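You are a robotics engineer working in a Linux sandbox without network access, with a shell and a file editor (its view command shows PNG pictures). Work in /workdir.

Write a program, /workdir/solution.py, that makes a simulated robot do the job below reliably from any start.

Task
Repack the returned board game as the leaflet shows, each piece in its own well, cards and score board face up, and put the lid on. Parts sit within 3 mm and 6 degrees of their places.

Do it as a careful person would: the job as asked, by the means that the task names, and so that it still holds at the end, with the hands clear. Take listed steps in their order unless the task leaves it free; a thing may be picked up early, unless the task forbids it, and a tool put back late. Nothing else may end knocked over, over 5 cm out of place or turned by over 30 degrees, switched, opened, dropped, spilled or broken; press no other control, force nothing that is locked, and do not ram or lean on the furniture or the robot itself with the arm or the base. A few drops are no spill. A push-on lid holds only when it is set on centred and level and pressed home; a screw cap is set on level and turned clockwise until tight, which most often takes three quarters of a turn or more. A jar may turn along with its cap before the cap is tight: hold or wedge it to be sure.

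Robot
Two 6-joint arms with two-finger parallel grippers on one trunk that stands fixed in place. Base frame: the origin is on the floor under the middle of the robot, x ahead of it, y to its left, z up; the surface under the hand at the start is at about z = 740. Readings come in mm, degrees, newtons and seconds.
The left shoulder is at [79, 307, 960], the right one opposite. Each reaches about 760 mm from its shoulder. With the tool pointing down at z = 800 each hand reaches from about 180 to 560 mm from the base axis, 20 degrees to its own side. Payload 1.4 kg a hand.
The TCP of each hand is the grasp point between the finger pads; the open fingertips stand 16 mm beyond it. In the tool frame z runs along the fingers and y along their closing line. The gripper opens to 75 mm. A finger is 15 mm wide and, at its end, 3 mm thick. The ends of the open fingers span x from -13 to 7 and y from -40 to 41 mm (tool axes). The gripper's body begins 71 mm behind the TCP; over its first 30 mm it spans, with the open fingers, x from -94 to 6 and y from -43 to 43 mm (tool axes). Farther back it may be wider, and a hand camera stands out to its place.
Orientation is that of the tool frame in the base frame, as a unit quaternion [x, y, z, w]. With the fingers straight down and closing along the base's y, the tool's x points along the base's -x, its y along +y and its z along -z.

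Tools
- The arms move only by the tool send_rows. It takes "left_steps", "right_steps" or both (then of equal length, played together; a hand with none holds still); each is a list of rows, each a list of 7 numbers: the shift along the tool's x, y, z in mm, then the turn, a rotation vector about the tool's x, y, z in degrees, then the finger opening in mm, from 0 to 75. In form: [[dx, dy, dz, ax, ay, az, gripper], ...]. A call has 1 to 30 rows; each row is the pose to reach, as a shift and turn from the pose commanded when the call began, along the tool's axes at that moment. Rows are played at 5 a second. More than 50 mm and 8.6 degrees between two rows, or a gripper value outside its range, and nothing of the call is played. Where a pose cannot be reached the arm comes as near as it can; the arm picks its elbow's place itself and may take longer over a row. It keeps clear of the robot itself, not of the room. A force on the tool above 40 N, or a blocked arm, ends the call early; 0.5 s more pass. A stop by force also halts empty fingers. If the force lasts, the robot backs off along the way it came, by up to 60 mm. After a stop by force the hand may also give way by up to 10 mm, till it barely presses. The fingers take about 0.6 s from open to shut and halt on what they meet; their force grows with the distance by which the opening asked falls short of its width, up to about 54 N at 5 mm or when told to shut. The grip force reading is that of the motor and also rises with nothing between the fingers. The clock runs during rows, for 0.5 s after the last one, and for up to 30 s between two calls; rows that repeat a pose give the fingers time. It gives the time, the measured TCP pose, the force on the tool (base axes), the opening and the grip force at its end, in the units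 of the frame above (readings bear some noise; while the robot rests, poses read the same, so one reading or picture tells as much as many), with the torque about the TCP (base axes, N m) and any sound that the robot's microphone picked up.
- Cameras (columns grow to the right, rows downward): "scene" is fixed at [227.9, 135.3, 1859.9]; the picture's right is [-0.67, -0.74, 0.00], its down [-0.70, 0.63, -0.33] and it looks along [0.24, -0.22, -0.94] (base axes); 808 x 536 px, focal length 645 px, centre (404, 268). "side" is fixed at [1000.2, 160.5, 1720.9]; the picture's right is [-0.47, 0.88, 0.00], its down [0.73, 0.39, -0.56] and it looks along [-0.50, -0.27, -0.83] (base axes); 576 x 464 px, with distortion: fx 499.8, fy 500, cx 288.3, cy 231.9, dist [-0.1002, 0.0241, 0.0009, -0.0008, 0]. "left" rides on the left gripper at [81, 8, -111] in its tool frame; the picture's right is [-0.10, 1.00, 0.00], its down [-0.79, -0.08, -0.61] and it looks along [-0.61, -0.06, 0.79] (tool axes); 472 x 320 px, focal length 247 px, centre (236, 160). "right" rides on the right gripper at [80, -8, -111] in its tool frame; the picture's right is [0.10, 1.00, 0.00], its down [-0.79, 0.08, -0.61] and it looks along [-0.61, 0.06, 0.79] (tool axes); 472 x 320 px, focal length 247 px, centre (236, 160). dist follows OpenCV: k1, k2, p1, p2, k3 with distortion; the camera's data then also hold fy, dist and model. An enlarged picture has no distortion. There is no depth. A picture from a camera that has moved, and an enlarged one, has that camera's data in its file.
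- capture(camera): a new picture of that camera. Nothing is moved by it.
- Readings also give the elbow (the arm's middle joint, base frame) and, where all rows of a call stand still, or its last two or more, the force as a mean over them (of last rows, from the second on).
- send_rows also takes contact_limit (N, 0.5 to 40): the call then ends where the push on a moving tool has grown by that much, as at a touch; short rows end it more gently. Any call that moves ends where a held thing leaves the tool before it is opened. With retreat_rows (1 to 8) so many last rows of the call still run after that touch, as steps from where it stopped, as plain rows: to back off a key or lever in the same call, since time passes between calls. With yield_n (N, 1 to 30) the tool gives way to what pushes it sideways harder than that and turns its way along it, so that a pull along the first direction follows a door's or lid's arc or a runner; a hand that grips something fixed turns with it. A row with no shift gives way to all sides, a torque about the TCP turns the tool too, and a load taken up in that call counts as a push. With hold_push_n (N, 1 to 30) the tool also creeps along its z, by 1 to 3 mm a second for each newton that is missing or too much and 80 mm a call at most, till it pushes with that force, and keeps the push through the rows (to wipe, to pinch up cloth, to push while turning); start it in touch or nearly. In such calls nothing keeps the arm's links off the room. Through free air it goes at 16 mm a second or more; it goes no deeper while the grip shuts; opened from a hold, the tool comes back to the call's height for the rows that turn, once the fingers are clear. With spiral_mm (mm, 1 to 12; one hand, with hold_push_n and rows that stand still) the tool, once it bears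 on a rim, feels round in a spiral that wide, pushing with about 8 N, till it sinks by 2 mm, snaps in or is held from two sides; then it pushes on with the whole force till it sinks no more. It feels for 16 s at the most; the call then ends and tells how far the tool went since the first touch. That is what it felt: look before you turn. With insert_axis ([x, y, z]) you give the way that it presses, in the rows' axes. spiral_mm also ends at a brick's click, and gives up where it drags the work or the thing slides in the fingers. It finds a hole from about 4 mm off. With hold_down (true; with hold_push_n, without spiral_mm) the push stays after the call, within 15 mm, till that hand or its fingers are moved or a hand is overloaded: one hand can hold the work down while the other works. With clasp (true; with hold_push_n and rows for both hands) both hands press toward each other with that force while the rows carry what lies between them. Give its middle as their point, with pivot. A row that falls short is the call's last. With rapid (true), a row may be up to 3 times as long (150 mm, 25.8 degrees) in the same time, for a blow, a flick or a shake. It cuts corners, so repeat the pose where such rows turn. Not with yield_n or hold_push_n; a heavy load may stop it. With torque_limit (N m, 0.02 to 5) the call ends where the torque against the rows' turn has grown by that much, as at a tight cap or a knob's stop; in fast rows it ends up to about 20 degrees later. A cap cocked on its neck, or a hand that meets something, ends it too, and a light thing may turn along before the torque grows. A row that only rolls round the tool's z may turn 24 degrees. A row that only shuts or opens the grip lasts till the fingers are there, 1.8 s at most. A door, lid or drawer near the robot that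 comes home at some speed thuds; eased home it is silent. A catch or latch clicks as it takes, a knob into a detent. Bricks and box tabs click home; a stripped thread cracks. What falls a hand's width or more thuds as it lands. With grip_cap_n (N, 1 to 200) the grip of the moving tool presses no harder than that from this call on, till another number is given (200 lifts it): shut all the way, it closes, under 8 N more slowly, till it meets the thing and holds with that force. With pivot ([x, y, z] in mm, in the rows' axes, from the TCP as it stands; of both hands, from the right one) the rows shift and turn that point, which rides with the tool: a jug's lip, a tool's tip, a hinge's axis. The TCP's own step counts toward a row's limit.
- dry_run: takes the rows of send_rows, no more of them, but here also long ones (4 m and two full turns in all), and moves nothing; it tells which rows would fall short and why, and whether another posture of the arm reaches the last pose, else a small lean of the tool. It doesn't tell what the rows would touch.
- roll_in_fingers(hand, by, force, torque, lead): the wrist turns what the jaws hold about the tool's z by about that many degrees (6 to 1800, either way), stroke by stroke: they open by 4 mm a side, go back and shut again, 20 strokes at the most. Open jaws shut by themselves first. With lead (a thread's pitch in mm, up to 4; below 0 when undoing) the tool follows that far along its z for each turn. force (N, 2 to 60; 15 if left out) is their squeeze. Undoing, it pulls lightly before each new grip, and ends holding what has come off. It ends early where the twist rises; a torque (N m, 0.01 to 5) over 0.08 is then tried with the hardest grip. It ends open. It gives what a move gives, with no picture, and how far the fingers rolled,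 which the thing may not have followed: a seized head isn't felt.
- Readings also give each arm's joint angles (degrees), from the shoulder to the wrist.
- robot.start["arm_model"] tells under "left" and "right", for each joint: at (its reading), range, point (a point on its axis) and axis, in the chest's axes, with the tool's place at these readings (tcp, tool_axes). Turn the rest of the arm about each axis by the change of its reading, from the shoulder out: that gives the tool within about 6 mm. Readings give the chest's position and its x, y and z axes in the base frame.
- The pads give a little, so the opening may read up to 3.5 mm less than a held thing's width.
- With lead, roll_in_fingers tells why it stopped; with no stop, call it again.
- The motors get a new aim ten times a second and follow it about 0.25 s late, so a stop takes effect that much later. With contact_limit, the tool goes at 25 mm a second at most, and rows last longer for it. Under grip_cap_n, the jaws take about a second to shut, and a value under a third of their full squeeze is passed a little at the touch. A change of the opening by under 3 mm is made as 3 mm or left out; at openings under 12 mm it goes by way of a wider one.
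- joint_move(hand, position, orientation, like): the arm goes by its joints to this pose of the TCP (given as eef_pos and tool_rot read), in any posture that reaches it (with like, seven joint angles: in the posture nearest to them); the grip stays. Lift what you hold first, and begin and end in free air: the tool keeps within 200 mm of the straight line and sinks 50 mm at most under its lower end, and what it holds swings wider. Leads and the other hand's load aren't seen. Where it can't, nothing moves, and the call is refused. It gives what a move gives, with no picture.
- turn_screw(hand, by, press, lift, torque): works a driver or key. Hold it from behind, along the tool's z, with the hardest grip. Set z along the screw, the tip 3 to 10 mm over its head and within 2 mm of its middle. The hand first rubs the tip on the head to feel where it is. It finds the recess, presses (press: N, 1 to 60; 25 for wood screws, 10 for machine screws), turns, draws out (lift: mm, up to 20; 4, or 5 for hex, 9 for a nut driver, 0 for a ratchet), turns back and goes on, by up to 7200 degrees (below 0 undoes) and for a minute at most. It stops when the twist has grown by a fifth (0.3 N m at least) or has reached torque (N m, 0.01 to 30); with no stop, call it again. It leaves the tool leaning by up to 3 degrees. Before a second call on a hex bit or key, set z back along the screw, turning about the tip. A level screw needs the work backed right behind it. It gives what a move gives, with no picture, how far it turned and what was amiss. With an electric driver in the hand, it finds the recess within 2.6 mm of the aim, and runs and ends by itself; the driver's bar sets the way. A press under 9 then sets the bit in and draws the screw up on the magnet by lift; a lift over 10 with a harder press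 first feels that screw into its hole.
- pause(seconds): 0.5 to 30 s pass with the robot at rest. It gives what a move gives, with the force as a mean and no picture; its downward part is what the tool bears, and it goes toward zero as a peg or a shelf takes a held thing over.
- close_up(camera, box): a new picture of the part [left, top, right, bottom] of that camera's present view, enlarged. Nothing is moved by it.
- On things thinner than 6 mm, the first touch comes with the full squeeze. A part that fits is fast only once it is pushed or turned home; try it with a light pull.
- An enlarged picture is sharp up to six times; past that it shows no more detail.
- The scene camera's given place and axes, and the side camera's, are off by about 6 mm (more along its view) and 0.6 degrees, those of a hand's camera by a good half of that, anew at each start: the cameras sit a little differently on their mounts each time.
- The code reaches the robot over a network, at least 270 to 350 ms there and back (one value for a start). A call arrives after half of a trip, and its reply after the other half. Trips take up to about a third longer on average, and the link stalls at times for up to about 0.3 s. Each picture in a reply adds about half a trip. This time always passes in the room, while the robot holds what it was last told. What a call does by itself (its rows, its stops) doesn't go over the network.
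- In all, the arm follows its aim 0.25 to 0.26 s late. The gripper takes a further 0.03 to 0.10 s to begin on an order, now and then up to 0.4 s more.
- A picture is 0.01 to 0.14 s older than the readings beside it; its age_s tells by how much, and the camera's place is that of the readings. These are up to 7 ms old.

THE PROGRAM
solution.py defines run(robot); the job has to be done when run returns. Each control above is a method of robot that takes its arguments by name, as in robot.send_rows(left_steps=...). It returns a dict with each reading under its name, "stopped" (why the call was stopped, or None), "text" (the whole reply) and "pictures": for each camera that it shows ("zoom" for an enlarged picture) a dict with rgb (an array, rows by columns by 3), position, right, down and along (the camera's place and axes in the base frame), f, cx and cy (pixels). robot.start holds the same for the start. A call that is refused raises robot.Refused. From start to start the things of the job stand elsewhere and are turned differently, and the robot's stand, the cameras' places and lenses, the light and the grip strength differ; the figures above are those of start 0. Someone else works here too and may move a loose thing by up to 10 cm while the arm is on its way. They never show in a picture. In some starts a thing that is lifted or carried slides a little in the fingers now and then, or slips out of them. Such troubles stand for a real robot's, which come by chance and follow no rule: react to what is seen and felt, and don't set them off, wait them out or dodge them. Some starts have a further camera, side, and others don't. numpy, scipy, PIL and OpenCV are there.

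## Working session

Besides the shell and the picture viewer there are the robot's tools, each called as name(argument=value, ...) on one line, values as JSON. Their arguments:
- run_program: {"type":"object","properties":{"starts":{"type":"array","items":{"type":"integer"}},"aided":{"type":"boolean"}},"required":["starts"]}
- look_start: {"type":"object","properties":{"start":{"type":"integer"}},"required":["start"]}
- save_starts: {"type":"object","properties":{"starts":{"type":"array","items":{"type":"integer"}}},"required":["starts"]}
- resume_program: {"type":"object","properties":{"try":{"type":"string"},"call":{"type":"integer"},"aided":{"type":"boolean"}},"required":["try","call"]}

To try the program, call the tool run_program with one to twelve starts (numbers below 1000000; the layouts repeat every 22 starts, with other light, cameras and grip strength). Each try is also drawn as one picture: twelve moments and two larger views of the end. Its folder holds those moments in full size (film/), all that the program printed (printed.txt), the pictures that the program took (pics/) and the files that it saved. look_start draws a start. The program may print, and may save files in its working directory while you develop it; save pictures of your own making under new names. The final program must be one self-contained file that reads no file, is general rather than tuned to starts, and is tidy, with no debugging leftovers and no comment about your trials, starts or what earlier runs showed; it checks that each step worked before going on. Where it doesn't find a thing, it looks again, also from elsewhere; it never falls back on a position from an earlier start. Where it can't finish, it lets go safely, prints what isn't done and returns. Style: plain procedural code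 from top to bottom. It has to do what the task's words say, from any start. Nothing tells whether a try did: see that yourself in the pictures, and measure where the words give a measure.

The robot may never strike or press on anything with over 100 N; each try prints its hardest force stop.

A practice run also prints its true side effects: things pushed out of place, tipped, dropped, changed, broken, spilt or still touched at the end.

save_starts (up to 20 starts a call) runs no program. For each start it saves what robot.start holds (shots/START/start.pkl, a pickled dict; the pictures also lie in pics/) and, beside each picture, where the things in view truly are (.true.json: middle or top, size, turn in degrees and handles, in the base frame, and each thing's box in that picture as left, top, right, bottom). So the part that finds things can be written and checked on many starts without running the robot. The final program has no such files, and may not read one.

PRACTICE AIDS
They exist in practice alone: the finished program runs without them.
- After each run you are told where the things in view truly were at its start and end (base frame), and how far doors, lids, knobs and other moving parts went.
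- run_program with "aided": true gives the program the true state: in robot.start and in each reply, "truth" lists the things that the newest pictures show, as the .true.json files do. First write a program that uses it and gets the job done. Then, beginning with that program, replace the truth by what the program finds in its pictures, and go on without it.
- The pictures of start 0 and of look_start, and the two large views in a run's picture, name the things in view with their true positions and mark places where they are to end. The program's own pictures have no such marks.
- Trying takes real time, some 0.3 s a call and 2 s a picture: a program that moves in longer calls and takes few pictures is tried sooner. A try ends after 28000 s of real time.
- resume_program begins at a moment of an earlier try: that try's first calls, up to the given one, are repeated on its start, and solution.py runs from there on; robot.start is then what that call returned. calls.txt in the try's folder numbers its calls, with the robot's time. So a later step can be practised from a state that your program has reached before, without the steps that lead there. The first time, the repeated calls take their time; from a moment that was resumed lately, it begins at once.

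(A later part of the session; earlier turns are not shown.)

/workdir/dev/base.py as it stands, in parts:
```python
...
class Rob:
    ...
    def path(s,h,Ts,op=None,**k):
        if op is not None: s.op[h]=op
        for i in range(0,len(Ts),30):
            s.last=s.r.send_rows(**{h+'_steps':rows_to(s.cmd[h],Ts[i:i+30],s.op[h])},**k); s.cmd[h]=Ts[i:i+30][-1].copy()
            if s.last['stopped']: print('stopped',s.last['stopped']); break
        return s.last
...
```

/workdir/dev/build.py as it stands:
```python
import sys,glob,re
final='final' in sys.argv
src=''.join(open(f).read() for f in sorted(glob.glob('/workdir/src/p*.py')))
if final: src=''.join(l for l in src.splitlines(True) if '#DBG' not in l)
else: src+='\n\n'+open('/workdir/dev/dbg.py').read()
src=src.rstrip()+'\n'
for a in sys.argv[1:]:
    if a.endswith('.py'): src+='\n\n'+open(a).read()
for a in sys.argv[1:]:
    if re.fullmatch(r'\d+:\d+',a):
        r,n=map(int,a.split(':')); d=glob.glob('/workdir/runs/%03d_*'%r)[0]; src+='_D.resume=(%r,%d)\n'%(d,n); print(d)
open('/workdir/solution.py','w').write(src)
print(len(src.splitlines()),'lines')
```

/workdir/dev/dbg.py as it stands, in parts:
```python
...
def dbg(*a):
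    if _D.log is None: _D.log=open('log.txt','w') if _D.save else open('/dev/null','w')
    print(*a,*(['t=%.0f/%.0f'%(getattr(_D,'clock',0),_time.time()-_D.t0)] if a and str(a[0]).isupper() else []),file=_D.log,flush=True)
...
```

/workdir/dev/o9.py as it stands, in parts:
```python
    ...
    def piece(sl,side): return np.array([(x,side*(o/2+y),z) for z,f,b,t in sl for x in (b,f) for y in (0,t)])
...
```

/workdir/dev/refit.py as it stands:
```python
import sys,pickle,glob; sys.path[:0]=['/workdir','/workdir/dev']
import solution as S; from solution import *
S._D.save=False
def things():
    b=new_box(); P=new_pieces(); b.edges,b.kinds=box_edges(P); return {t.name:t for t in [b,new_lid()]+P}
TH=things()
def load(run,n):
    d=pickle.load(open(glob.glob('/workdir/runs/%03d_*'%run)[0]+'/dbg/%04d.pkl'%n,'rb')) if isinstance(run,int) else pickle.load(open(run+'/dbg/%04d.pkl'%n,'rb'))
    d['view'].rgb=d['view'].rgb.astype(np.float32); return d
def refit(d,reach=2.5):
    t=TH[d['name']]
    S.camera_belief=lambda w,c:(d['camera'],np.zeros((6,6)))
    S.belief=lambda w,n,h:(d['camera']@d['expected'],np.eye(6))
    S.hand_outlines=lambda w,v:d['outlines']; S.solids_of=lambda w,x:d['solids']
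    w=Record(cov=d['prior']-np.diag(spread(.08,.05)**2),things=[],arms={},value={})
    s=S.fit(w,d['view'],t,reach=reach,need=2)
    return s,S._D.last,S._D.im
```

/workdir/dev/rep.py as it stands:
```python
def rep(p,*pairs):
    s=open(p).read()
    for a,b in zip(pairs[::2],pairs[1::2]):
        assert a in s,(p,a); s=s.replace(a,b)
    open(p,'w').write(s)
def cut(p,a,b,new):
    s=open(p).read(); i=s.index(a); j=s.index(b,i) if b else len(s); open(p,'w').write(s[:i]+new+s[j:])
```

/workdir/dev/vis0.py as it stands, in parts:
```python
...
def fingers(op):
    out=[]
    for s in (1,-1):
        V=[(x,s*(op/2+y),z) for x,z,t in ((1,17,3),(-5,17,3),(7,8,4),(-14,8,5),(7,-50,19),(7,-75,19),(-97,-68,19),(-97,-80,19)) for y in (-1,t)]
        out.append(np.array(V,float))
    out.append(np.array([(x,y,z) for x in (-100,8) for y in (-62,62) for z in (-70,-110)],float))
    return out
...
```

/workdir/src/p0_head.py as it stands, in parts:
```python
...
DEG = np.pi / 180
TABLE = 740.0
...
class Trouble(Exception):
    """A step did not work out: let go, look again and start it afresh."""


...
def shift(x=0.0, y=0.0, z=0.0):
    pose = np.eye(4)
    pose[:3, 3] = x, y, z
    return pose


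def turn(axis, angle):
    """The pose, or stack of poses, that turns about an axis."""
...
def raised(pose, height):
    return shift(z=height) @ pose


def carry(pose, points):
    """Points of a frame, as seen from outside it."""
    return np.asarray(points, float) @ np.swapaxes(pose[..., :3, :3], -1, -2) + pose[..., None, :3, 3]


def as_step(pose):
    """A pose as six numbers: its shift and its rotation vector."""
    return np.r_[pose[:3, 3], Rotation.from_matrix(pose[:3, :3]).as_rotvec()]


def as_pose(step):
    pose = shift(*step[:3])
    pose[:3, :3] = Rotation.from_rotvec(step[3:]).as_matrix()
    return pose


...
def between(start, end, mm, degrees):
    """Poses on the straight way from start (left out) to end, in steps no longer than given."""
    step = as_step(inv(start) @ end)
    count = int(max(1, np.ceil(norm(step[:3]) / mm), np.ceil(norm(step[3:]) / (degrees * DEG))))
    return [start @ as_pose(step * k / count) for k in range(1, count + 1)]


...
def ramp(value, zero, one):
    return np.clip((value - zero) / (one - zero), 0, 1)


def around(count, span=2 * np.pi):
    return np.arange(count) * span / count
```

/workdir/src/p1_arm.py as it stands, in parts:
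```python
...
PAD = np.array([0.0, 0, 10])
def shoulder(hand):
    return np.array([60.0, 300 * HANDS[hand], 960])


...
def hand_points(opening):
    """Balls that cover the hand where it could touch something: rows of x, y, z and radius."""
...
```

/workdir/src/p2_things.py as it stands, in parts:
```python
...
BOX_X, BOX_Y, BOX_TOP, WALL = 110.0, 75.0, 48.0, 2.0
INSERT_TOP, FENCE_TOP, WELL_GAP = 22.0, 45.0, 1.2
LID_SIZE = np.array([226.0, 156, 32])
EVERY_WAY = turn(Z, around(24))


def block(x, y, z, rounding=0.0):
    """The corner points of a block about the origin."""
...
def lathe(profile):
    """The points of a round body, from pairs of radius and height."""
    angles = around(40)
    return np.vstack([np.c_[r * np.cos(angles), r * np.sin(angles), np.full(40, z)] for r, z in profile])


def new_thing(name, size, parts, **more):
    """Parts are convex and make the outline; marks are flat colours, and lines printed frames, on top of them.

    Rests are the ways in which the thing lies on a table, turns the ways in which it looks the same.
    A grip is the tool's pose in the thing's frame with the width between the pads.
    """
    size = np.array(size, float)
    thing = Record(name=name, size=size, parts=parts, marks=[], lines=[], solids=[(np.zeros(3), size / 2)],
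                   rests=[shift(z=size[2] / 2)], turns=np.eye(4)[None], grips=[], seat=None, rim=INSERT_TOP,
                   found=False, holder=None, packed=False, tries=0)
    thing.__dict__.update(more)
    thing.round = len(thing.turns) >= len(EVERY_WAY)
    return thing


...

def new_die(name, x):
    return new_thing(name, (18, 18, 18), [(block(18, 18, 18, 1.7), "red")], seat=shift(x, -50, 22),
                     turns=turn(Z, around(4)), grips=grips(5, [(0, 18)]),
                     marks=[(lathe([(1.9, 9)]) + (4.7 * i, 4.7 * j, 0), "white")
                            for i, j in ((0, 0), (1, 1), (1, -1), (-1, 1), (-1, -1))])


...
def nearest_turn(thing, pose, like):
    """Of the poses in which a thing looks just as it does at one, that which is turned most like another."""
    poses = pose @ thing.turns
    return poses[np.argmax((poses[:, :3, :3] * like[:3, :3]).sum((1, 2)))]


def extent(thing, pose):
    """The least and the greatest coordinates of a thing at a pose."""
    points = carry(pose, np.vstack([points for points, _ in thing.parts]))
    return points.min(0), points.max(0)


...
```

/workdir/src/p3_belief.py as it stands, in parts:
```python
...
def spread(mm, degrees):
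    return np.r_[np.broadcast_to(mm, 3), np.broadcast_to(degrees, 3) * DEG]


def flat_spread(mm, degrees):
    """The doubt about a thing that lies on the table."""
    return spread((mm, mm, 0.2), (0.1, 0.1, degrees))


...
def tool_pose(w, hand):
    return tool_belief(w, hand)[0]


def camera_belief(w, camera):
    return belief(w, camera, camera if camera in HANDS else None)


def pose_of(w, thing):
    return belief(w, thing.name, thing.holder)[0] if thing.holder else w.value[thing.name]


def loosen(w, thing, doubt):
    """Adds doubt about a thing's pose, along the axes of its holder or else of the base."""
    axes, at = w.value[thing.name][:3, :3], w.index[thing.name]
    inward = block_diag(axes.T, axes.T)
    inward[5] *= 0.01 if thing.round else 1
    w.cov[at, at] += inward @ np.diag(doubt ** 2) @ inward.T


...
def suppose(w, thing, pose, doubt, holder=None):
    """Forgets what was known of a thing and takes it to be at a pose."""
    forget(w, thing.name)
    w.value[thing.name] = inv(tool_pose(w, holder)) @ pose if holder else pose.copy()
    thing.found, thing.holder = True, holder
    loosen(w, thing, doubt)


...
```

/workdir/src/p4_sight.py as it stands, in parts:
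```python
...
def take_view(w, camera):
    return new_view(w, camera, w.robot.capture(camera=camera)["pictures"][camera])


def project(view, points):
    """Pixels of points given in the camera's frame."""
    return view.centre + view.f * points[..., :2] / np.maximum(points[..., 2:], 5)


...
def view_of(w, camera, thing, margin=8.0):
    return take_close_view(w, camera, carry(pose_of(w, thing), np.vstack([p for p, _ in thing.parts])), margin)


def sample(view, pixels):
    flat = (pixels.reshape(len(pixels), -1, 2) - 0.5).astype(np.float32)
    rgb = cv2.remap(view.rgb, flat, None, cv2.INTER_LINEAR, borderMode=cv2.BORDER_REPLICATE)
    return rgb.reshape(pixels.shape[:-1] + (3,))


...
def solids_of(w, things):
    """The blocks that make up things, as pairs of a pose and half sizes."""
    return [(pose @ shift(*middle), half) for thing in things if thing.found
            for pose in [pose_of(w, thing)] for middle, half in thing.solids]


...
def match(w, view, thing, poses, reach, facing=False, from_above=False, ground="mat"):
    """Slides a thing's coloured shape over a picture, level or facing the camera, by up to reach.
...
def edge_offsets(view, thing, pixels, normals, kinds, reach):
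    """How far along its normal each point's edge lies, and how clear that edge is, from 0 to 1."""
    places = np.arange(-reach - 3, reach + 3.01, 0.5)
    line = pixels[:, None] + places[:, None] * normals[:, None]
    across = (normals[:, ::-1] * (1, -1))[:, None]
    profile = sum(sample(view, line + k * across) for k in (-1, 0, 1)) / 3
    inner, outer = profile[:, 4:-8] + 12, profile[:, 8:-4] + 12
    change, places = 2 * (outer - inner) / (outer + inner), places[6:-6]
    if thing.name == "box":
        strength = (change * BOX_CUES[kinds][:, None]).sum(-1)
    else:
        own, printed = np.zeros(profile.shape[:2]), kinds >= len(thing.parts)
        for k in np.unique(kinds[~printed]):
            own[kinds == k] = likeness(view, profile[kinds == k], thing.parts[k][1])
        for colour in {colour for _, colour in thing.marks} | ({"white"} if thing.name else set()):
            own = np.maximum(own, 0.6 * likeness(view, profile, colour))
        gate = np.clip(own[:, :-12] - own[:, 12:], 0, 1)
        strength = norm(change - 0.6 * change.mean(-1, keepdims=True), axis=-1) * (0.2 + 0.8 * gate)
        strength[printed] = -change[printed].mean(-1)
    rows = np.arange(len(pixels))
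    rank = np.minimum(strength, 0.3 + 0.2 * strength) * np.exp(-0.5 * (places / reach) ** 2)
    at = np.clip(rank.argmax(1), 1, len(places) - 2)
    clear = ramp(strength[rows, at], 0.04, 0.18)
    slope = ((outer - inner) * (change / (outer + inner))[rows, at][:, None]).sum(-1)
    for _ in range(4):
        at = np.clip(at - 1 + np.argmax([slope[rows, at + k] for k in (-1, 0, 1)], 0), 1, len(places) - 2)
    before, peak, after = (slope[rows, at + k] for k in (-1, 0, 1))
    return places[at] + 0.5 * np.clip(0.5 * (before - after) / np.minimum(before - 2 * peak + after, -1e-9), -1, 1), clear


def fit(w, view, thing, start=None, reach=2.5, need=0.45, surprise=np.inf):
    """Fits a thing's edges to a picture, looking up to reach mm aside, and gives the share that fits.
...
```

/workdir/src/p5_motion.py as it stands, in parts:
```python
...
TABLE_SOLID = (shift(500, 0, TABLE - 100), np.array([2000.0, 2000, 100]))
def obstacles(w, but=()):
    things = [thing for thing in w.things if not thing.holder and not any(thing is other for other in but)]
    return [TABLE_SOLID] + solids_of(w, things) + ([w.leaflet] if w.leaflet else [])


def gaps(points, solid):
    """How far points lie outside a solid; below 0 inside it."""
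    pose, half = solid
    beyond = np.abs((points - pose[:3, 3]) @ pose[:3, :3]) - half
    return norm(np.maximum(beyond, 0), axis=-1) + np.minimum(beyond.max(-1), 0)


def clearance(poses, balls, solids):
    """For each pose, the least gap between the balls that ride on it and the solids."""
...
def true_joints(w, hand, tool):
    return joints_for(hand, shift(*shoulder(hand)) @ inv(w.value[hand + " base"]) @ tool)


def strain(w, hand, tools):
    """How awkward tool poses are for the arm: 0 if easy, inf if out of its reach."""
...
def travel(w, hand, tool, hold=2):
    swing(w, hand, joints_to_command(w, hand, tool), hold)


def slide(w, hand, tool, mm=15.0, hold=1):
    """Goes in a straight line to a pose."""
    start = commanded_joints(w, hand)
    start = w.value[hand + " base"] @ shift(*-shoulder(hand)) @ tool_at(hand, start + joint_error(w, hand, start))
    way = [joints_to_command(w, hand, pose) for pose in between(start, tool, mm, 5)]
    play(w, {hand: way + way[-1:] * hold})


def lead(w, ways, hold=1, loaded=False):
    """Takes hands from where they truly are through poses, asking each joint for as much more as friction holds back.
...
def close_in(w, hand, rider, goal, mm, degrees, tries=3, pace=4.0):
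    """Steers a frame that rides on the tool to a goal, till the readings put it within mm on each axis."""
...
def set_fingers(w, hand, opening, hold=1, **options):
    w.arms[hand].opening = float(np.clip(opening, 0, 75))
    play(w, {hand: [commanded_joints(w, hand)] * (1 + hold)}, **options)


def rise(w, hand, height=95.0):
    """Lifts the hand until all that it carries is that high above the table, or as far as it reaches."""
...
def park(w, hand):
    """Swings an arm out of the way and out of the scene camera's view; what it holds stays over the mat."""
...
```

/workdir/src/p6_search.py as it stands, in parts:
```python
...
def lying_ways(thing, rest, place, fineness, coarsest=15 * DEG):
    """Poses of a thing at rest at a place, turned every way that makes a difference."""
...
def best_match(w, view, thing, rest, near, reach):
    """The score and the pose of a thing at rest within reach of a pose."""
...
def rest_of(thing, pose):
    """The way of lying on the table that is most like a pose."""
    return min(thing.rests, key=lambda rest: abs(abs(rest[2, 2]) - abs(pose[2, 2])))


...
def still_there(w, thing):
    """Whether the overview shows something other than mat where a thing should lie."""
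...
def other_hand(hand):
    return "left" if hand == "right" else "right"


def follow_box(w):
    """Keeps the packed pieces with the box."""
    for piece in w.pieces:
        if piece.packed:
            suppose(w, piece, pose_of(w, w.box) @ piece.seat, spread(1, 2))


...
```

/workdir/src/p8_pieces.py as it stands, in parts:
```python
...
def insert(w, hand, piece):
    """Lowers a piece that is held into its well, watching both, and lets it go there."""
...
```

View /workdir/v/a.png

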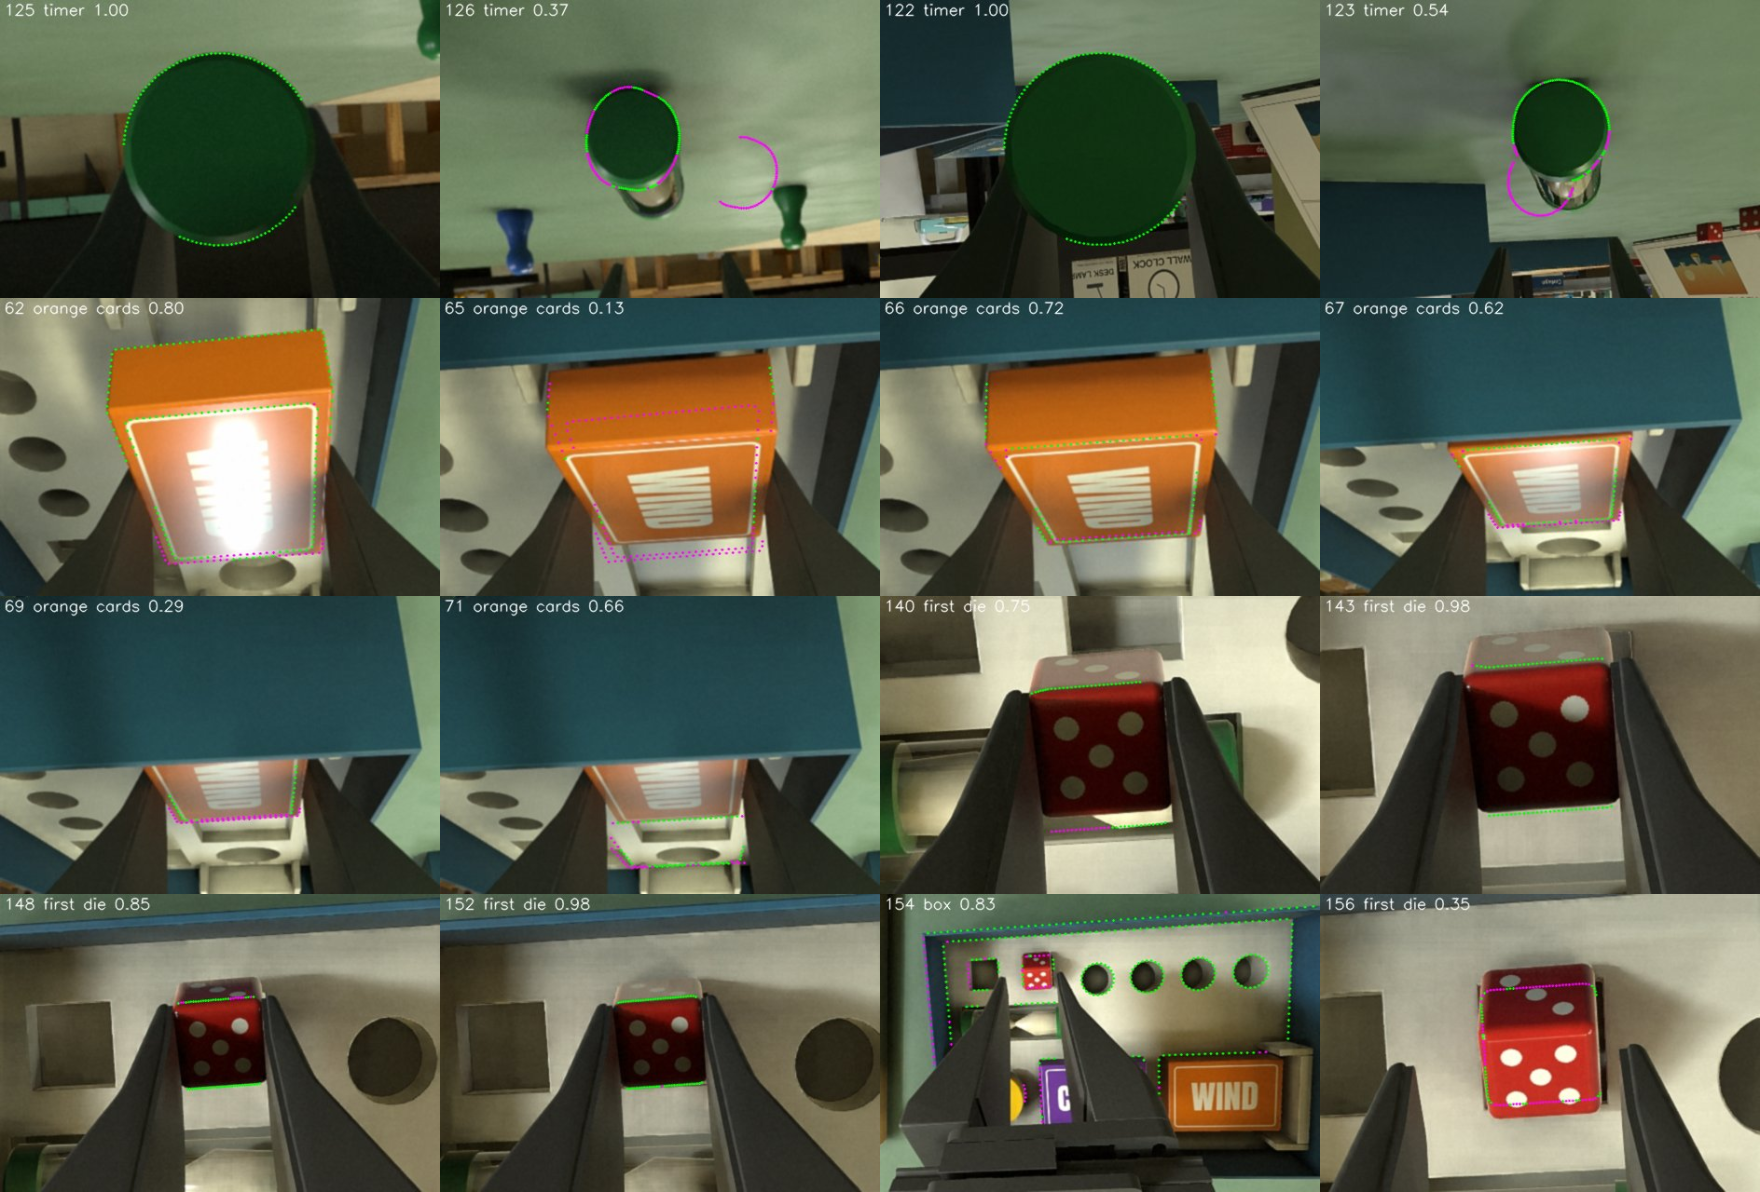

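```bash
cd /workdir; for s in 1 4; do sed -n '/^STAGE timer/,$p' runs/030_start$s/log.txt | grep "^search" | cut -c1-150; done; grep -B3 -A1 "TROUBLE a move" runs/030_start4/log.txt | cut -c1-200; ls runs/030_start1/pics | tail -12; python - <<'E'
import cv2,glob,numpy as np
ims=[]
for s in (1,4):
    f=sorted(glob.glob('runs/030_start%d/pics/*scene.png'%s))[-1]; print(f); ims.append(cv2.imread(f))
cv2.imwrite('v/a.png',np.hstack([cv2.resize(i,(808,536)) for i in ims]))
E
```

```text
  fit 23 right box f247 n649 share 0.90 step [-2.54 -2.83  1.62] [-0.44 -0.47  0.28] chi 1.5 
  fit 24 right box f247 n525 share 0.96 step [ 0.58 -8.42 -3.95] [-0.97  0.51 -0.27] chi 2.5 
  play right t=72 err [-0.  0.  0.] F [-1.8, -1.0, 1.6] ['right hand out of reach, approached as far as the arm can']
TROUBLE a move ended early: right hand out of reach, approached as far as the arm can t=72/41
  fit 25 left box f247 n621 share 0.95 step [ 0.7   0.46 -0.25] [0.1  0.07 0.04] chi 0.8 
273_zoom.json
273_zoom.png
275_zoom.json
275_zoom.png
277_zoom.json
277_zoom.png
281_zoom.json
281_zoom.png
283_zoom.json
283_zoom.png
291_zoom.json
291_zoom.png
runs/030_start1/pics/272_scene.png
runs/030_start4/pics/262_scene.png
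```

View /workdir/v/a.png

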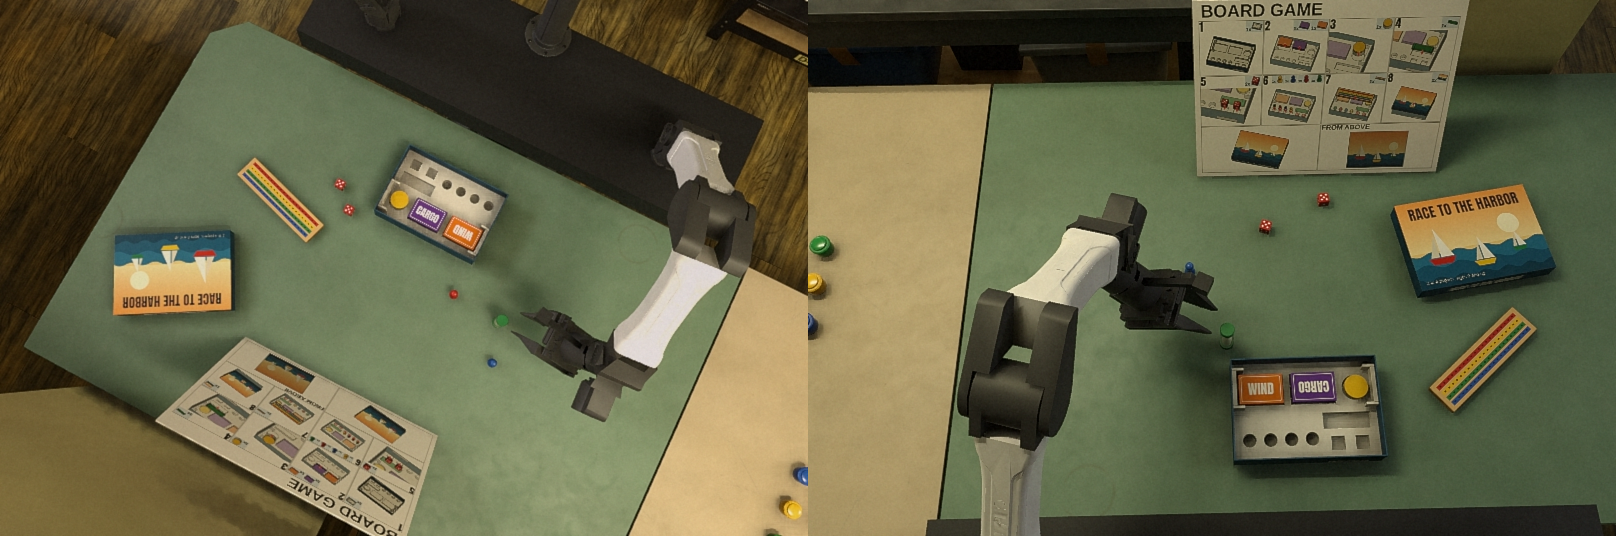

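```bash
cd /workdir; python - <<'E'
import sys; sys.path.insert(0,'/workdir/dev')
from rep import *
rep('src/p4_sight.py',
'''        strength[printed] = -change[printed].mean(-1)
''','''        dim, bright = inner.min(-1), outer.min(-1)
        strength[printed] = (2 * (dim - bright) / (dim + bright) * ramp(dim / inner.max(-1), 0.35, 0.6))[printed]
'''.replace('dim, bright = inner.min(-1), outer.min(-1)','within, beyond = inner.min(-1), outer.min(-1)').replace('dim','within').replace('bright','beyond'))
rep('src/p2_things.py','''                     marks=[(lathe([(1.9, 9)]) + (4.7 * i, 4.7 * j, 0), "white")
                            for i, j in ((0, 0), (1, 1), (1, -1), (-1, 1), (-1, -1))])
''','''                     marks=pips(PIP_SPOTS[::2]), die=True)
''','''def new_die(name, x):
''','''def pips(spots):
    return [(lathe([(1.75, 0)]) + spot, "white") for spot in spots]


def new_die(name, x):
''','''EVERY_WAY = turn(Z, around(24))
''','''EVERY_WAY = turn(Z, around(24))
PIP_SPOTS = np.array([(4.5 * i, 4.5 * j, 9) for i in (-1, 0, 1) for j in (-1, 0, 1)])
''','''found=False, holder=None,''','''die=False, found=False, holder=None,''')
E
python dev/build.py; cat > dev/r3.py <<'E'
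from refit import *
import itertools
ds=[load('/workdir/runs/030_start3',n) for n in (136,137,138)]+[load(27,n) for n in (190,192,194)]
for sp,r in itertools.product((4.3,4.5,4.7,4.9),(1.6,1.75,1.9)):
    out=[]
    for d in ds:
        t=TH[d['name']]; t.lines=[(lathe([(r,0)])+s,'white') for s in PIP_SPOTS[::2]*(sp/4.5,sp/4.5,1)]
        d['expected']=d['pose']; d['prior']=np.diag(spread(.3,.5)**2)
        s,L,im=refit(d); k=L['kinds']>0
        e=(L['errors']+L['bias'])[k]/L['scale']; out.append((s,np.median(e),np.sqrt(np.mean(np.minimum(e**2,.25)))))
    print(sp,r,np.mean(out,0))
E
cd dev; python r3.py
```

```text
2162 lines
4.3 1.6 [0.97 0.04 0.14]
4.3 1.75 [ 0.95 -0.11  0.17]
4.3 1.9 [ 0.89 -0.24  0.28]
4.5 1.6 [0.77 0.02 0.3 ]
4.5 1.75 [ 0.77 -0.12  0.3 ]
4.5 1.9 [ 0.78 -0.26  0.33]
4.7 1.6 [0.7  0.01 0.37]
4.7 1.75 [ 0.69 -0.14  0.37]
4.7 1.9 [ 0.67 -0.28  0.38]
4.9 1.6 [ 0.66 -0.04  0.38]
4.9 1.75 [ 0.66 -0.16  0.39]
4.9 1.9 [ 0.63 -0.29  0.41]
```

```bash
cd /workdir; python - <<'E'
import sys; sys.path.insert(0,'/workdir/dev')
from rep import *
rep('src/p2_things.py','lathe([(1.75, 0)])','lathe([(1.62, 0)])','(4.5 * i, 4.5 * j, 9)','(4.32 * i, 4.32 * j, 9)')
rep('src/p0_head.py','''    """A step did not work out: let go, look again and start it afresh."""
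''','''    """A step did not work out: look again and start it afresh."""


class Slid(Trouble):
    """A piece has slid in the fingers: the step has to be planned anew."""
''')
E
cat > src/p8_pieces.py <<'E'


# ---------------------------------------------------------------- keeping things in sight

def find_again(w, view, thing, reach):
    """Matches and fits a thing that lies about where it was; tells whether it is there."""
    pose = pose_of(w, thing)
    if is_on_mat(thing, pose):
        score, start = best_match(w, view, thing, rest_of(thing, pose), pose, reach)
        start, doubt = nearest_turn(thing, start, pose), flat_spread(2, 3)
    else:
        (score, start), doubt = match(w, view, thing, [pose], reach, ground="any")[0], spread(2, 3)
    moved = as_step(inv(pose) @ start) / spread(10, 10)
    dbg("  again", thing.name, round(score, 2), moved * 10)  #DBG
    if score < 0.2:
        return False
    if np.abs(moved).max() > 1:
        suppose(w, thing, start, 4 * doubt)
    loosen(w, thing, doubt)
    return fit(w, view, thing, start, 6 if thing.size.max() > 100 else 3.5, 0.55) >= 0.55


def follow(w, view, thing, need=0.55):
    """Fits a thing that should lie where it was, but may have been pushed."""
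    if fit(w, view, thing, need=need, surprise=5) >= need:
        return True
    loosen(w, thing, flat_spread(4, 2) if is_on_mat(thing, pose_of(w, thing)) else spread(3, 4))
    return fit(w, view, thing, reach=5, need=need) >= need or find_again(w, view, thing, 30)


def see(w, camera, thing, margin=8.0):
    if not follow(w, view_of(w, camera, thing, margin), thing):
        thing.found = False
        raise Trouble("the %s is not where it was" % thing.name)
    if thing is w.box:
        follow_box(w)


def see_held(w, piece, view=None):
    """Looks how a piece sits in the fingers, and raises Slid if that has changed much."""
    hand, held = piece.holder, w.value[piece.name]
    if w.arms[hand].width < piece.width / 2:
        raise Trouble("the %s has slipped out of the fingers" % piece.name)
    view = view or view_of(w, hand, piece, 12)
    loosen(w, piece, spread((0.25, 0.1, 0.25), (0.2, 1, 0.2)))
    share = fit(w, view, piece, need=0.72, surprise=4)
    if share >= 0.72:
        return
    cov, pads = w.cov.copy(), tool_pose(w, hand) @ shift(*PAD)
    loosen(w, piece, spread((4, 0.3, 4), (1, 20, 1)))
    slides = [pads @ shift(0.8 * mm, 0, 0.6 * mm) @ turn(Y, degrees * DEG) @ shift(*-PAD) @ held
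              for degrees in (0, -12, 12, -26, 26, -42, 42) for mm in (0, -3.5, 3.5, -7, 7)]
    better, start = best_start(w, view, piece, slides)
    dbg("  slide?", round(share, 2), round(better, 2))  #DBG
    if better > max(share + 0.12, 0.55):
        fit(w, view, piece, start)
        slid = as_step(shift(*-PAD) @ w.value[piece.name] @ inv(held) @ shift(*PAD))
        dbg("  slid", slid / spread(1, 1))  #DBG
        if np.abs(slid / spread(2, 4)).max() > 1:
            raise Slid("the %s has slid in the fingers" % piece.name)
    else:
        w.cov = cov
        if fit(w, view, piece, need=0.35, surprise=4) < 0.35:
            raise Trouble("the %s is not seen in the fingers" % piece.name)


def read_pips(w, view, die):
    """Notes which face a die shows; its pips tell well how it sits in the fingers."""
    spots = carry(inv(camera_belief(w, view.camera)[0]) @ pose_of(w, die), PIP_SPOTS)
    rgb = sample(view, project(view, spots)[None])[0]
    die.lines = pips(PIP_SPOTS[rgb.min(1) > 0.45 * rgb.max(1)])


def locate(w, hand, thing):
    """Makes sure that nothing has been moved, and finds a thing exactly from the hand above it."""
    w.overview = take_view(w, "scene")
    gone = [other for other in w.things if other.found and not other.packed and not still_there(w, other)]
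    view = view_of(w, hand, thing, 24)
    if thing.die:
        thing.lines = []
    if gone or not find_again(w, view, thing, 22):
        for other in gone or [thing]:
            other.found = False
        raise Trouble("the %s is not where it was" % (gone or [thing])[0].name)
    if thing.die:
        read_pips(w, view, thing)


# ---------------------------------------------------------------- handling the pieces

GRIP_FORCE = 25
SLACK = 2.5
CARRY_HEIGHT = BOX_TOP + 14


def take_over(w, hand):
    park(w, other_hand(hand))
    rise(w, hand)


def pick_up(w, hand, piece, grip):
    take_over(w, hand)
    w.arms[hand].opening = opening_for(w, piece, pose_of(w, piece), grip)
    tool = way_to_thing(w, hand, piece, pose_of(w, piece), grip)[1] @ grip[0]
    travel(w, hand, approach(tool, REACH_IN)[-1])
    locate(w, hand, piece)
    cost, pose = way_to_thing(w, hand, piece, pose_of(w, piece), grip, true_joints(w, hand, tool), SLACK)
    if not np.isfinite(cost):
        raise Trouble("the %s cannot be gripped as planned" % piece.name)
    seize = inv(pose_of(w, piece)) @ pose @ grip[0]
    above = extent(piece, pose)[1][2] + 4 - carry(pose @ grip[0], [(0, 0, 16)])[0, 2]
    for distance, mm in ((min(above / 0.88, 40), 2.0), (0, 1.5), (0, 1.2)):
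        goal = approach(pose_of(w, piece) @ seize, [distance])[0]
        close_in(w, hand, shift(*PAD), goal @ shift(*PAD), mm, 1.5, pace=8 if distance else 4)
        if mm > 1.2:
            see(w, hand, piece)
    # The shutting fingers push the piece to their middle and turn it square with their pads.
    off = as_step(shift(*-PAD) @ inv(tool_pose(w, hand)) @ pose_of(w, piece) @ seize @ shift(*PAD))
    dbg("  grip error", off / spread(1, 1))  #DBG
    held = shift(*PAD) @ as_pose(off * (1, 0, 1, 0, 1, 0)) @ shift(*-PAD) @ inv(seize)
    set_fingers(w, hand, 0, 3, grip_cap_n=GRIP_FORCE)
    dbg("  width", w.arms[hand].width, grip[1])  #DBG
    if abs(w.arms[hand].width - grip[1] + 1) > 4.5:
        piece.found = False
        raise Trouble("the fingers missed the %s" % piece.name)
    suppose(w, piece, tool_pose(w, hand) @ held, spread((1, 0.35, 1), (1, 2, 0.7)), hand)
    piece.width = grip[1]
    slide(w, hand, approach(tool_pose(w, hand), [22], is_in_box(w, pose))[0], 6, 0)
    rise(w, hand, CARRY_HEIGHT)


def grip_on(w, piece):
    return inv(w.value[piece.name]), piece.width


def despite_slides(w, step, piece, *details):
    """Does a step with a piece that is held, and begins it anew when the piece slides in the fingers."""
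    for _ in range(5):
        try:
            see_held(w, piece)
            return step(w, piece, *details)
        except Slid:
            rise(w, piece.holder, CARRY_HEIGHT)
    raise Trouble("the %s keeps sliding in the fingers" % piece.name)


def release(w, piece, rest, doubt):
    """Opens the fingers a little, and draws the hand back from a piece that should come to rest at a pose."""
    hand = piece.holder
    set_fingers(w, hand, piece.width + OPEN_TO_RELEASE, 2)
    suppose(w, piece, rest, doubt)
    tool = tool_pose(w, hand)
    lead(w, {hand: between(tool, approach(tool, [38])[0], 6, 2)})


def put_down(w, piece, place, watch=True):
    """Sets a piece that is held down on the mat."""
    hand = piece.holder
    cost, place, tool = way_to_rest(w, hand, piece, place, grip_on(w, piece), LEANS_AT_NEED, SLACK)
    if not np.isfinite(cost):
        raise Trouble("the %s cannot be put down as planned" % piece.name)
    travel(w, hand, approach(tool, [CARRY_HEIGHT])[0])
    if watch:
        see_held(w, piece)
    close_in(w, hand, shift(*PAD), approach(tool, [8])[0] @ shift(*PAD), 1.5, 1.5, pace=8)
    drop = extent(piece, pose_of(w, piece))[0][2] - TABLE + 2.5
    for _ in range(3):
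        start = tool_pose(w, hand)
        lead(w, {hand: between(start, raised(start, -drop), 2, 2)})
        dbg("  touch", drop, (start - tool_pose(w, hand))[2, 3], w.arms[hand].force)  #DBG
        if (start - tool_pose(w, hand))[2, 3] < drop - 1.5:
            break
        drop = 3.5
    release(w, piece, shift(*(pose_of(w, piece) - place)[:2, 3]) @ place, flat_spread(2, 3))
    see(w, hand, piece, 24)


def lay_down(w, piece):
    """Puts a piece that is held back on the mat, however it may sit in the fingers."""
    plans = possible(plan for rest in piece.rests
                     for plan in resting_plans(w, piece, piece.holder, grip_on(w, piece), rest, leans=LEANS_AT_NEED))
    if not plans:
        raise Trouble("there is no place to put the %s down" % piece.name)
    put_down(w, piece, plans[0][1], False)


def insert(w, piece):
    """Lowers a piece that is held into its well, watching both, and lets it go there."""
    hand = piece.holder
    cost, free = way_to_seat(w, hand, piece, grip_on(w, piece), pose_of(w, w.box), SLACK)
    if not np.isfinite(cost):
        raise Trouble("the %s is not held so that it can go into its well" % piece.name)
    low, high = extent(piece, free)
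    depth = piece.rim - low[2]
    turns = np.array([2, 2, np.degrees(1 / (high - low)[:2].max())]).clip(0.4)

    def steer(height, aside=(0, 0), mm=0.0, tries=1, pace=1.5):
        goal = pose_of(w, w.box) @ shift(*aside, depth + height) @ free
        close_in(w, hand, w.value[piece.name], goal, mm, turns, tries, pace)

    def look():
        """Where the piece is against the mouth of its well."""
        view = view_of(w, hand, piece, 22)
        see_held(w, piece, view)
        if fit(w, view, w.box, need=0.6, surprise=5) < 0.6:
            see(w, hand, w.box)
        dbg("  look", as_step(inv(free) @ inv(pose_of(w, w.box)) @ pose_of(w, piece))[3:] / DEG, (inv(pose_of(w, w.box)) @ pose_of(w, piece) - free)[:3, 3] - (0, 0, depth), w.arms[hand].force)  #DBG
        return (inv(pose_of(w, w.box)) @ pose_of(w, piece) - free)[:3, 3] - (0, 0, depth)

    travel(w, hand, raised(pose_of(w, w.box) @ free, CARRY_HEIGHT - low[2]) @ inv(w.value[piece.name]))
    see_held(w, piece)
    see(w, hand, w.box)
    steer(9, mm=2.0, tries=2, pace=8)
    see_held(w, piece)
    see(w, hand, w.box)
    toward = (inv(pose_of(w, w.box)) @ tool_pose(w, hand))[:2, 0]
    for aside in np.array([0, 0, 1.0, -1.0, 0, 2.0, -2.0])[:, None] * toward:
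        for _ in range(3):
            steer(2.5, aside, (0.7, 0.7, 1.2), 3, 3)
            if np.abs(look()[:2] - aside).max() < 0.9:
                break
        for height in (-1, -5):
            steer(max(height, -depth - 1), aside)
        if look()[2] < -2.8:
            break
    else:
        raise Trouble("the %s does not go into its well" % piece.name)
    for _ in range(2):
        steer(-depth - 1, aside, (3, 3, 2.2), 1, 2)
    release(w, piece, pose_of(w, piece), spread(2, 4))
    see(w, hand, w.box)
    if not is_seated(w, hand, piece):
        raise Trouble("the %s has not settled in its well" % piece.name)


def set_aside(w, piece, entries, keep_clear=(), limit=np.inf):
    """Moves a piece to a better place on the mat, if one is found at a cost under the limit."""
    cost, hand, grip, place = staging_plan(w, piece, entries, keep_clear)
    dbg("STAGE", piece.name, round(cost, 1), hand, None if place is None else place[:3, 3])  #DBG
    if cost < limit:
        pick_up(w, hand, piece, grip)
        despite_slides(w, put_down, piece, place)
    return cost < limit


def make_room(w, piece, keep_clear=()):
    """Moves the nearest neighbour away from a piece that cannot be gripped."""
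    place = pose_of(w, piece)[:3, 3]
    others = possible((gaps(place, solids_of(w, [other])[0]), other) for other in w.pieces
                      if other is not piece and not other.packed)
    for distance, other in others:
        if distance < 190 and set_aside(w, other, [], list(keep_clear) + [(shift(*place), np.full(3, 190.0))]):
            return
    raise Trouble("no hand can grip the %s" % piece.name)


def pack(w, piece):
    """Takes a piece one step towards its well."""
    entries = ways_in(w, piece, pose_of(w, w.box))
    cost, hand, grip = direct_plan(w, piece, pose_of(w, piece), entries)
    dbg("PACK", piece.name, round(cost, 1), hand, grip and np.degrees(np.arccos(-(piece.seat @ grip[0])[2, 2])).round())  #DBG
    if cost > 3 and set_aside(w, piece, entries, limit=cost - 1):
        return
    if not np.isfinite(cost):
        return make_room(w, piece)
    pick_up(w, hand, piece, grip)
    despite_slides(w, insert, piece)


def inspect(w, pieces):
    """Looks once more whether pieces lie in their wells, before they are covered."""
    for hand in sides_of(w, pose_of(w, w.box)[:3, 3] + (0, 0, INSERT_TOP)):
        see(w, hand, w.box)
        pieces = [piece for piece in pieces if not is_seated(w, hand, piece)]
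        if not pieces:
            return
    raise Trouble("the %s is no longer in its well" % pieces[0].name)
E
cat > src/p7_plan.py <<'E'


# ---------------------------------------------------------------- planning grips

REACH_IN = np.array([0.0, 12, 30, 52, 75])
OPEN_TO_GRIP, OPEN_TO_RELEASE = 14.0, 6.0
SPOTS = np.array([(x, y) for x in range(250, 540, 40) for y in range(-400, 401, 40)], float)
# By how many degrees a piece may lean when it is let go on the mat.
LEANS, LEANS_AT_NEED = (0, -8, 8, -15, 15), (0, -8, 8, -15, 15, -25, 25, -40, 40)


def approach(tools, distances, upright=False):
    """For each tool pose, poses on the way to it: from straight above, or else half along the fingers."""
    back = np.array([0, 0, 1.0]) - (0 if upright else 1) * tools[..., :3, 2]
    ways = np.repeat(tools[..., None, :, :], len(distances), -3)
    ways[..., :3, 3] += (back / norm(back, axis=-1, keepdims=True))[..., None, :] * np.array(distances)[:, None]
    return ways


def best_way(w, hand, ways, opening, near, far, extra=0.0, slack=0.0):
    """The least cost among ways of the tool, and that way's index.

    The hand may pass close by the near solids, and should keep well clear of the far ones.
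    A plan that is under way is given some mm of slack.
    """
    costs = strain(w, hand, ways).max(1) + 2 * (1 + ways[:, 0, 2, 2]) + extra
    balls, best = hand_points(min(opening, 75)), (np.inf, 0)
    for k in np.argsort(costs):
        if costs[k] >= best[0]:
            break
        gap = clearance(ways[k], balls, far).min()
        if gap > 3 - slack and clearance(ways[k], balls, near).min() > 1 - slack:
            best = min(best, (costs[k] + 2 * ramp(gap, 18, 3) ** 2, k))
    return best


def opening_for(w, thing, pose, grip):
    return min(grip[1] + (OPEN_TO_RELEASE + 1 if is_in_box(w, pose) else OPEN_TO_GRIP), 75)


def way_to_thing(w, hand, thing, pose, grip, like=None, slack=0.0):
    """The cost of a grip on a thing at rest at a pose, and the best way round to take it."""
    poses = pose @ thing.turns
    tools = poses @ grip[0]
    near, far = [TABLE_SOLID, (pose, thing.size / 2 - 1)], obstacles(w, [thing])[1:]
    if is_in_box(w, pose):
        near, far = near + far, []
    extra = 0 if like is None else np.nan_to_num(norm(true_joints(w, hand, tools) - like, axis=1))
    cost, k = best_way(w, hand, approach(tools, REACH_IN), opening_for(w, thing, pose, grip), near, far, extra, slack)
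    return cost, poses[k]


def way_to_rest(w, hand, piece, place, grip, leans=LEANS, slack=0.0):
    """The cost of putting a piece down at a place with a grip, its pose there, and the tool's."""
    best = (np.inf, place, None)
    for lean in leans:
        if abs(lean) / 4 < best[0]:
            leaning = grip[0] @ shift(*PAD) @ turn(Y, lean * DEG) @ shift(*-PAD)
            cost, pose = way_to_thing(w, hand, piece, place, (leaning, grip[1]), slack=slack)
            lift = TABLE - extent(piece, pose @ leaning @ inv(grip[0]))[0][2]
            best = cheapest(best, (cost + abs(lean) / 4, pose, raised(pose @ leaning, lift)))
    return best


def way_to_seat(w, hand, piece, grip, box, slack=0.0):
    """The cost of putting a piece into a box with a grip, and the pose in the box at which to let it go."""
    seats, opening = piece.seat @ piece.turns, grip[1] + OPEN_TO_RELEASE
    balls = hand_points(opening)
    drops = np.maximum(0, INSERT_TOP + 2 - (carry(seats @ grip[0], balls[:, :3])[..., 2] - balls[:, 3]).min(1))
    seats[:, 2, 3] += drops
    tools = box @ seats @ grip[0]
    upright = -tools[:, 2, 2]
    fits = (upright > np.cos((26 + 4 * slack) * DEG)) & (extent(piece, piece.seat)[0][2] + drops < piece.rim - 2.5)
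    # The camera should see the piece over the box's wall.
    corners, eyes = carry(seats, block(*piece.size)) + (0, 0, 10), (seats @ grip[0] @ w.value[hand])[:, None, :3, 3]
    crossings = corners + (eyes - corners) * np.maximum(BOX_TOP - corners[..., 2:], 0) / (eyes - corners)[..., 2:]
    hidden = (np.abs(crossings[..., :2]) > (BOX_X - WALL, BOX_Y - WALL)).any(-1).mean(-1)
    extra = np.where(fits, 12 * (1 - upright) + 3 * hidden, np.inf)
    packed = [other for other in w.pieces if other.packed]
    near = [(box @ shift(*middle), half) for middle, half in w.box.solids]
    near += [(box @ other.seat, other.size / 2) for other in packed]
    far = obstacles(w, packed + [piece, w.box]) if norm((box - pose_of(w, w.box))[:3]) < 5 else []
    cost, k = best_way(w, hand, approach(tools, REACH_IN[:4], True), opening, near, far, extra, slack)
    return cost, seats[k]


def possible(options):
    """The options that can be done, cheapest first; each begins with its cost."""
    return sorted((option for option in options if np.isfinite(option[0])), key=lambda option: option[0])


def cheapest(*options):
    return min(options, key=lambda option: option[0])


def grips_on(w, piece):
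    """The grips on a piece; in the box also those by the very fingertips, with what they cost."""
    backs = (0, 3, 5.5) if is_in_box(w, pose_of(w, piece)) else (0,)
    return [(back / 3, (pose @ shift(z=-back), width)) for back in backs for pose, width in piece.grips]


def ways_in(w, piece, box):
    return possible((cost + way_to_seat(w, hand, piece, grip, box)[0], hand, grip)
                    for hand in HANDS for cost, grip in grips_on(w, piece))


def direct_plan(w, piece, pose, entries):
    """The cost, the hand and the grip with which a piece best goes from a pose into its well."""
    best = (np.inf, None, None)
    for cost, hand, grip in entries:
        if cost < best[0]:
            best = cheapest(best, (cost + way_to_thing(w, hand, piece, pose, grip)[0], hand, grip))
    return best


def free_spots(w, thing, keep_clear=()):
    """Places on the mat with room for a thing, each with a cost that grows as the room shrinks."""
    points = np.c_[SPOTS, np.full(len(SPOTS), TABLE + 8)]
    solids = obstacles(w, [thing])[1:] + list(keep_clear)
    room = np.min([gaps(points, solid) for solid in solids], 0) - thing.size.max() / 2
    cost = np.where(room > 18, 2 * ramp(room, 70, 18) ** 2, np.inf) + norm(SPOTS - pose_of(w, thing)[:2, 3], axis=1) / 600
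    return possible(zip(cost, SPOTS))


def resting_plans(w, piece, hand, grip, rest, keep_clear=(), leans=LEANS):
    """Where a hand could put a piece down with a grip: the cost and the pose, for the best few places."""
    tilts = np.degrees(np.arccos(np.clip(-(rest @ piece.turns @ grip[0])[:, 2, 2], -1, 1)))
    if tilts.min() > 60 + max(leans):
        return []
    spots = [(cost + abs(norm(spot - shoulder(hand)[:2]) - 360) / 120, spot) for cost, spot in free_spots(w, piece, keep_clear)]
    return possible((cost + way[0], way[1]) for cost, spot in possible(spots)[:6]
                    for pose in lying_ways(piece, rest, spot, 0.5 * piece.size.max(), 45 * DEG)
                    for way in [way_to_rest(w, hand, piece, pose, grip, leans)])


def quarter_turns(piece, pose):
    """By how many right angles a piece at a pose has to be tipped to lie as in its well."""
    return round(np.arccos(np.clip(((pose @ piece.turns)[:, 2, :3] @ piece.seat[2, :3]).max(), -1, 1)) / (90 * DEG))


def staging_plan(w, piece, entries, keep_clear=()):
    """The cost, the hand, the grip and the pose for setting a piece down where it is easily put into its well."""
    pose = pose_of(w, piece)
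    picks = possible((cost + way_to_thing(w, hand, piece, pose, grip)[0], hand, grip)
                     for hand in HANDS for cost, grip in grips_on(w, piece))
    best = (np.inf, None, None, None)
    for rest in sorted(piece.rests, key=lambda rest: quarter_turns(piece, rest)):
        tipping = 12 * quarter_turns(piece, rest)
        for first, hand, grip in picks:
            if first + tipping >= best[0]:
                break
            for second, place in resting_plans(w, piece, hand, grip, rest, keep_clear)[:10]:
                if first + second + tipping < best[0]:
                    third = tipping or min(direct_plan(w, piece, place, entries)[0], 8)
                    best = cheapest(best, (first + second + third, hand, grip, place))
    return best
E
```

```text
(no output)
```

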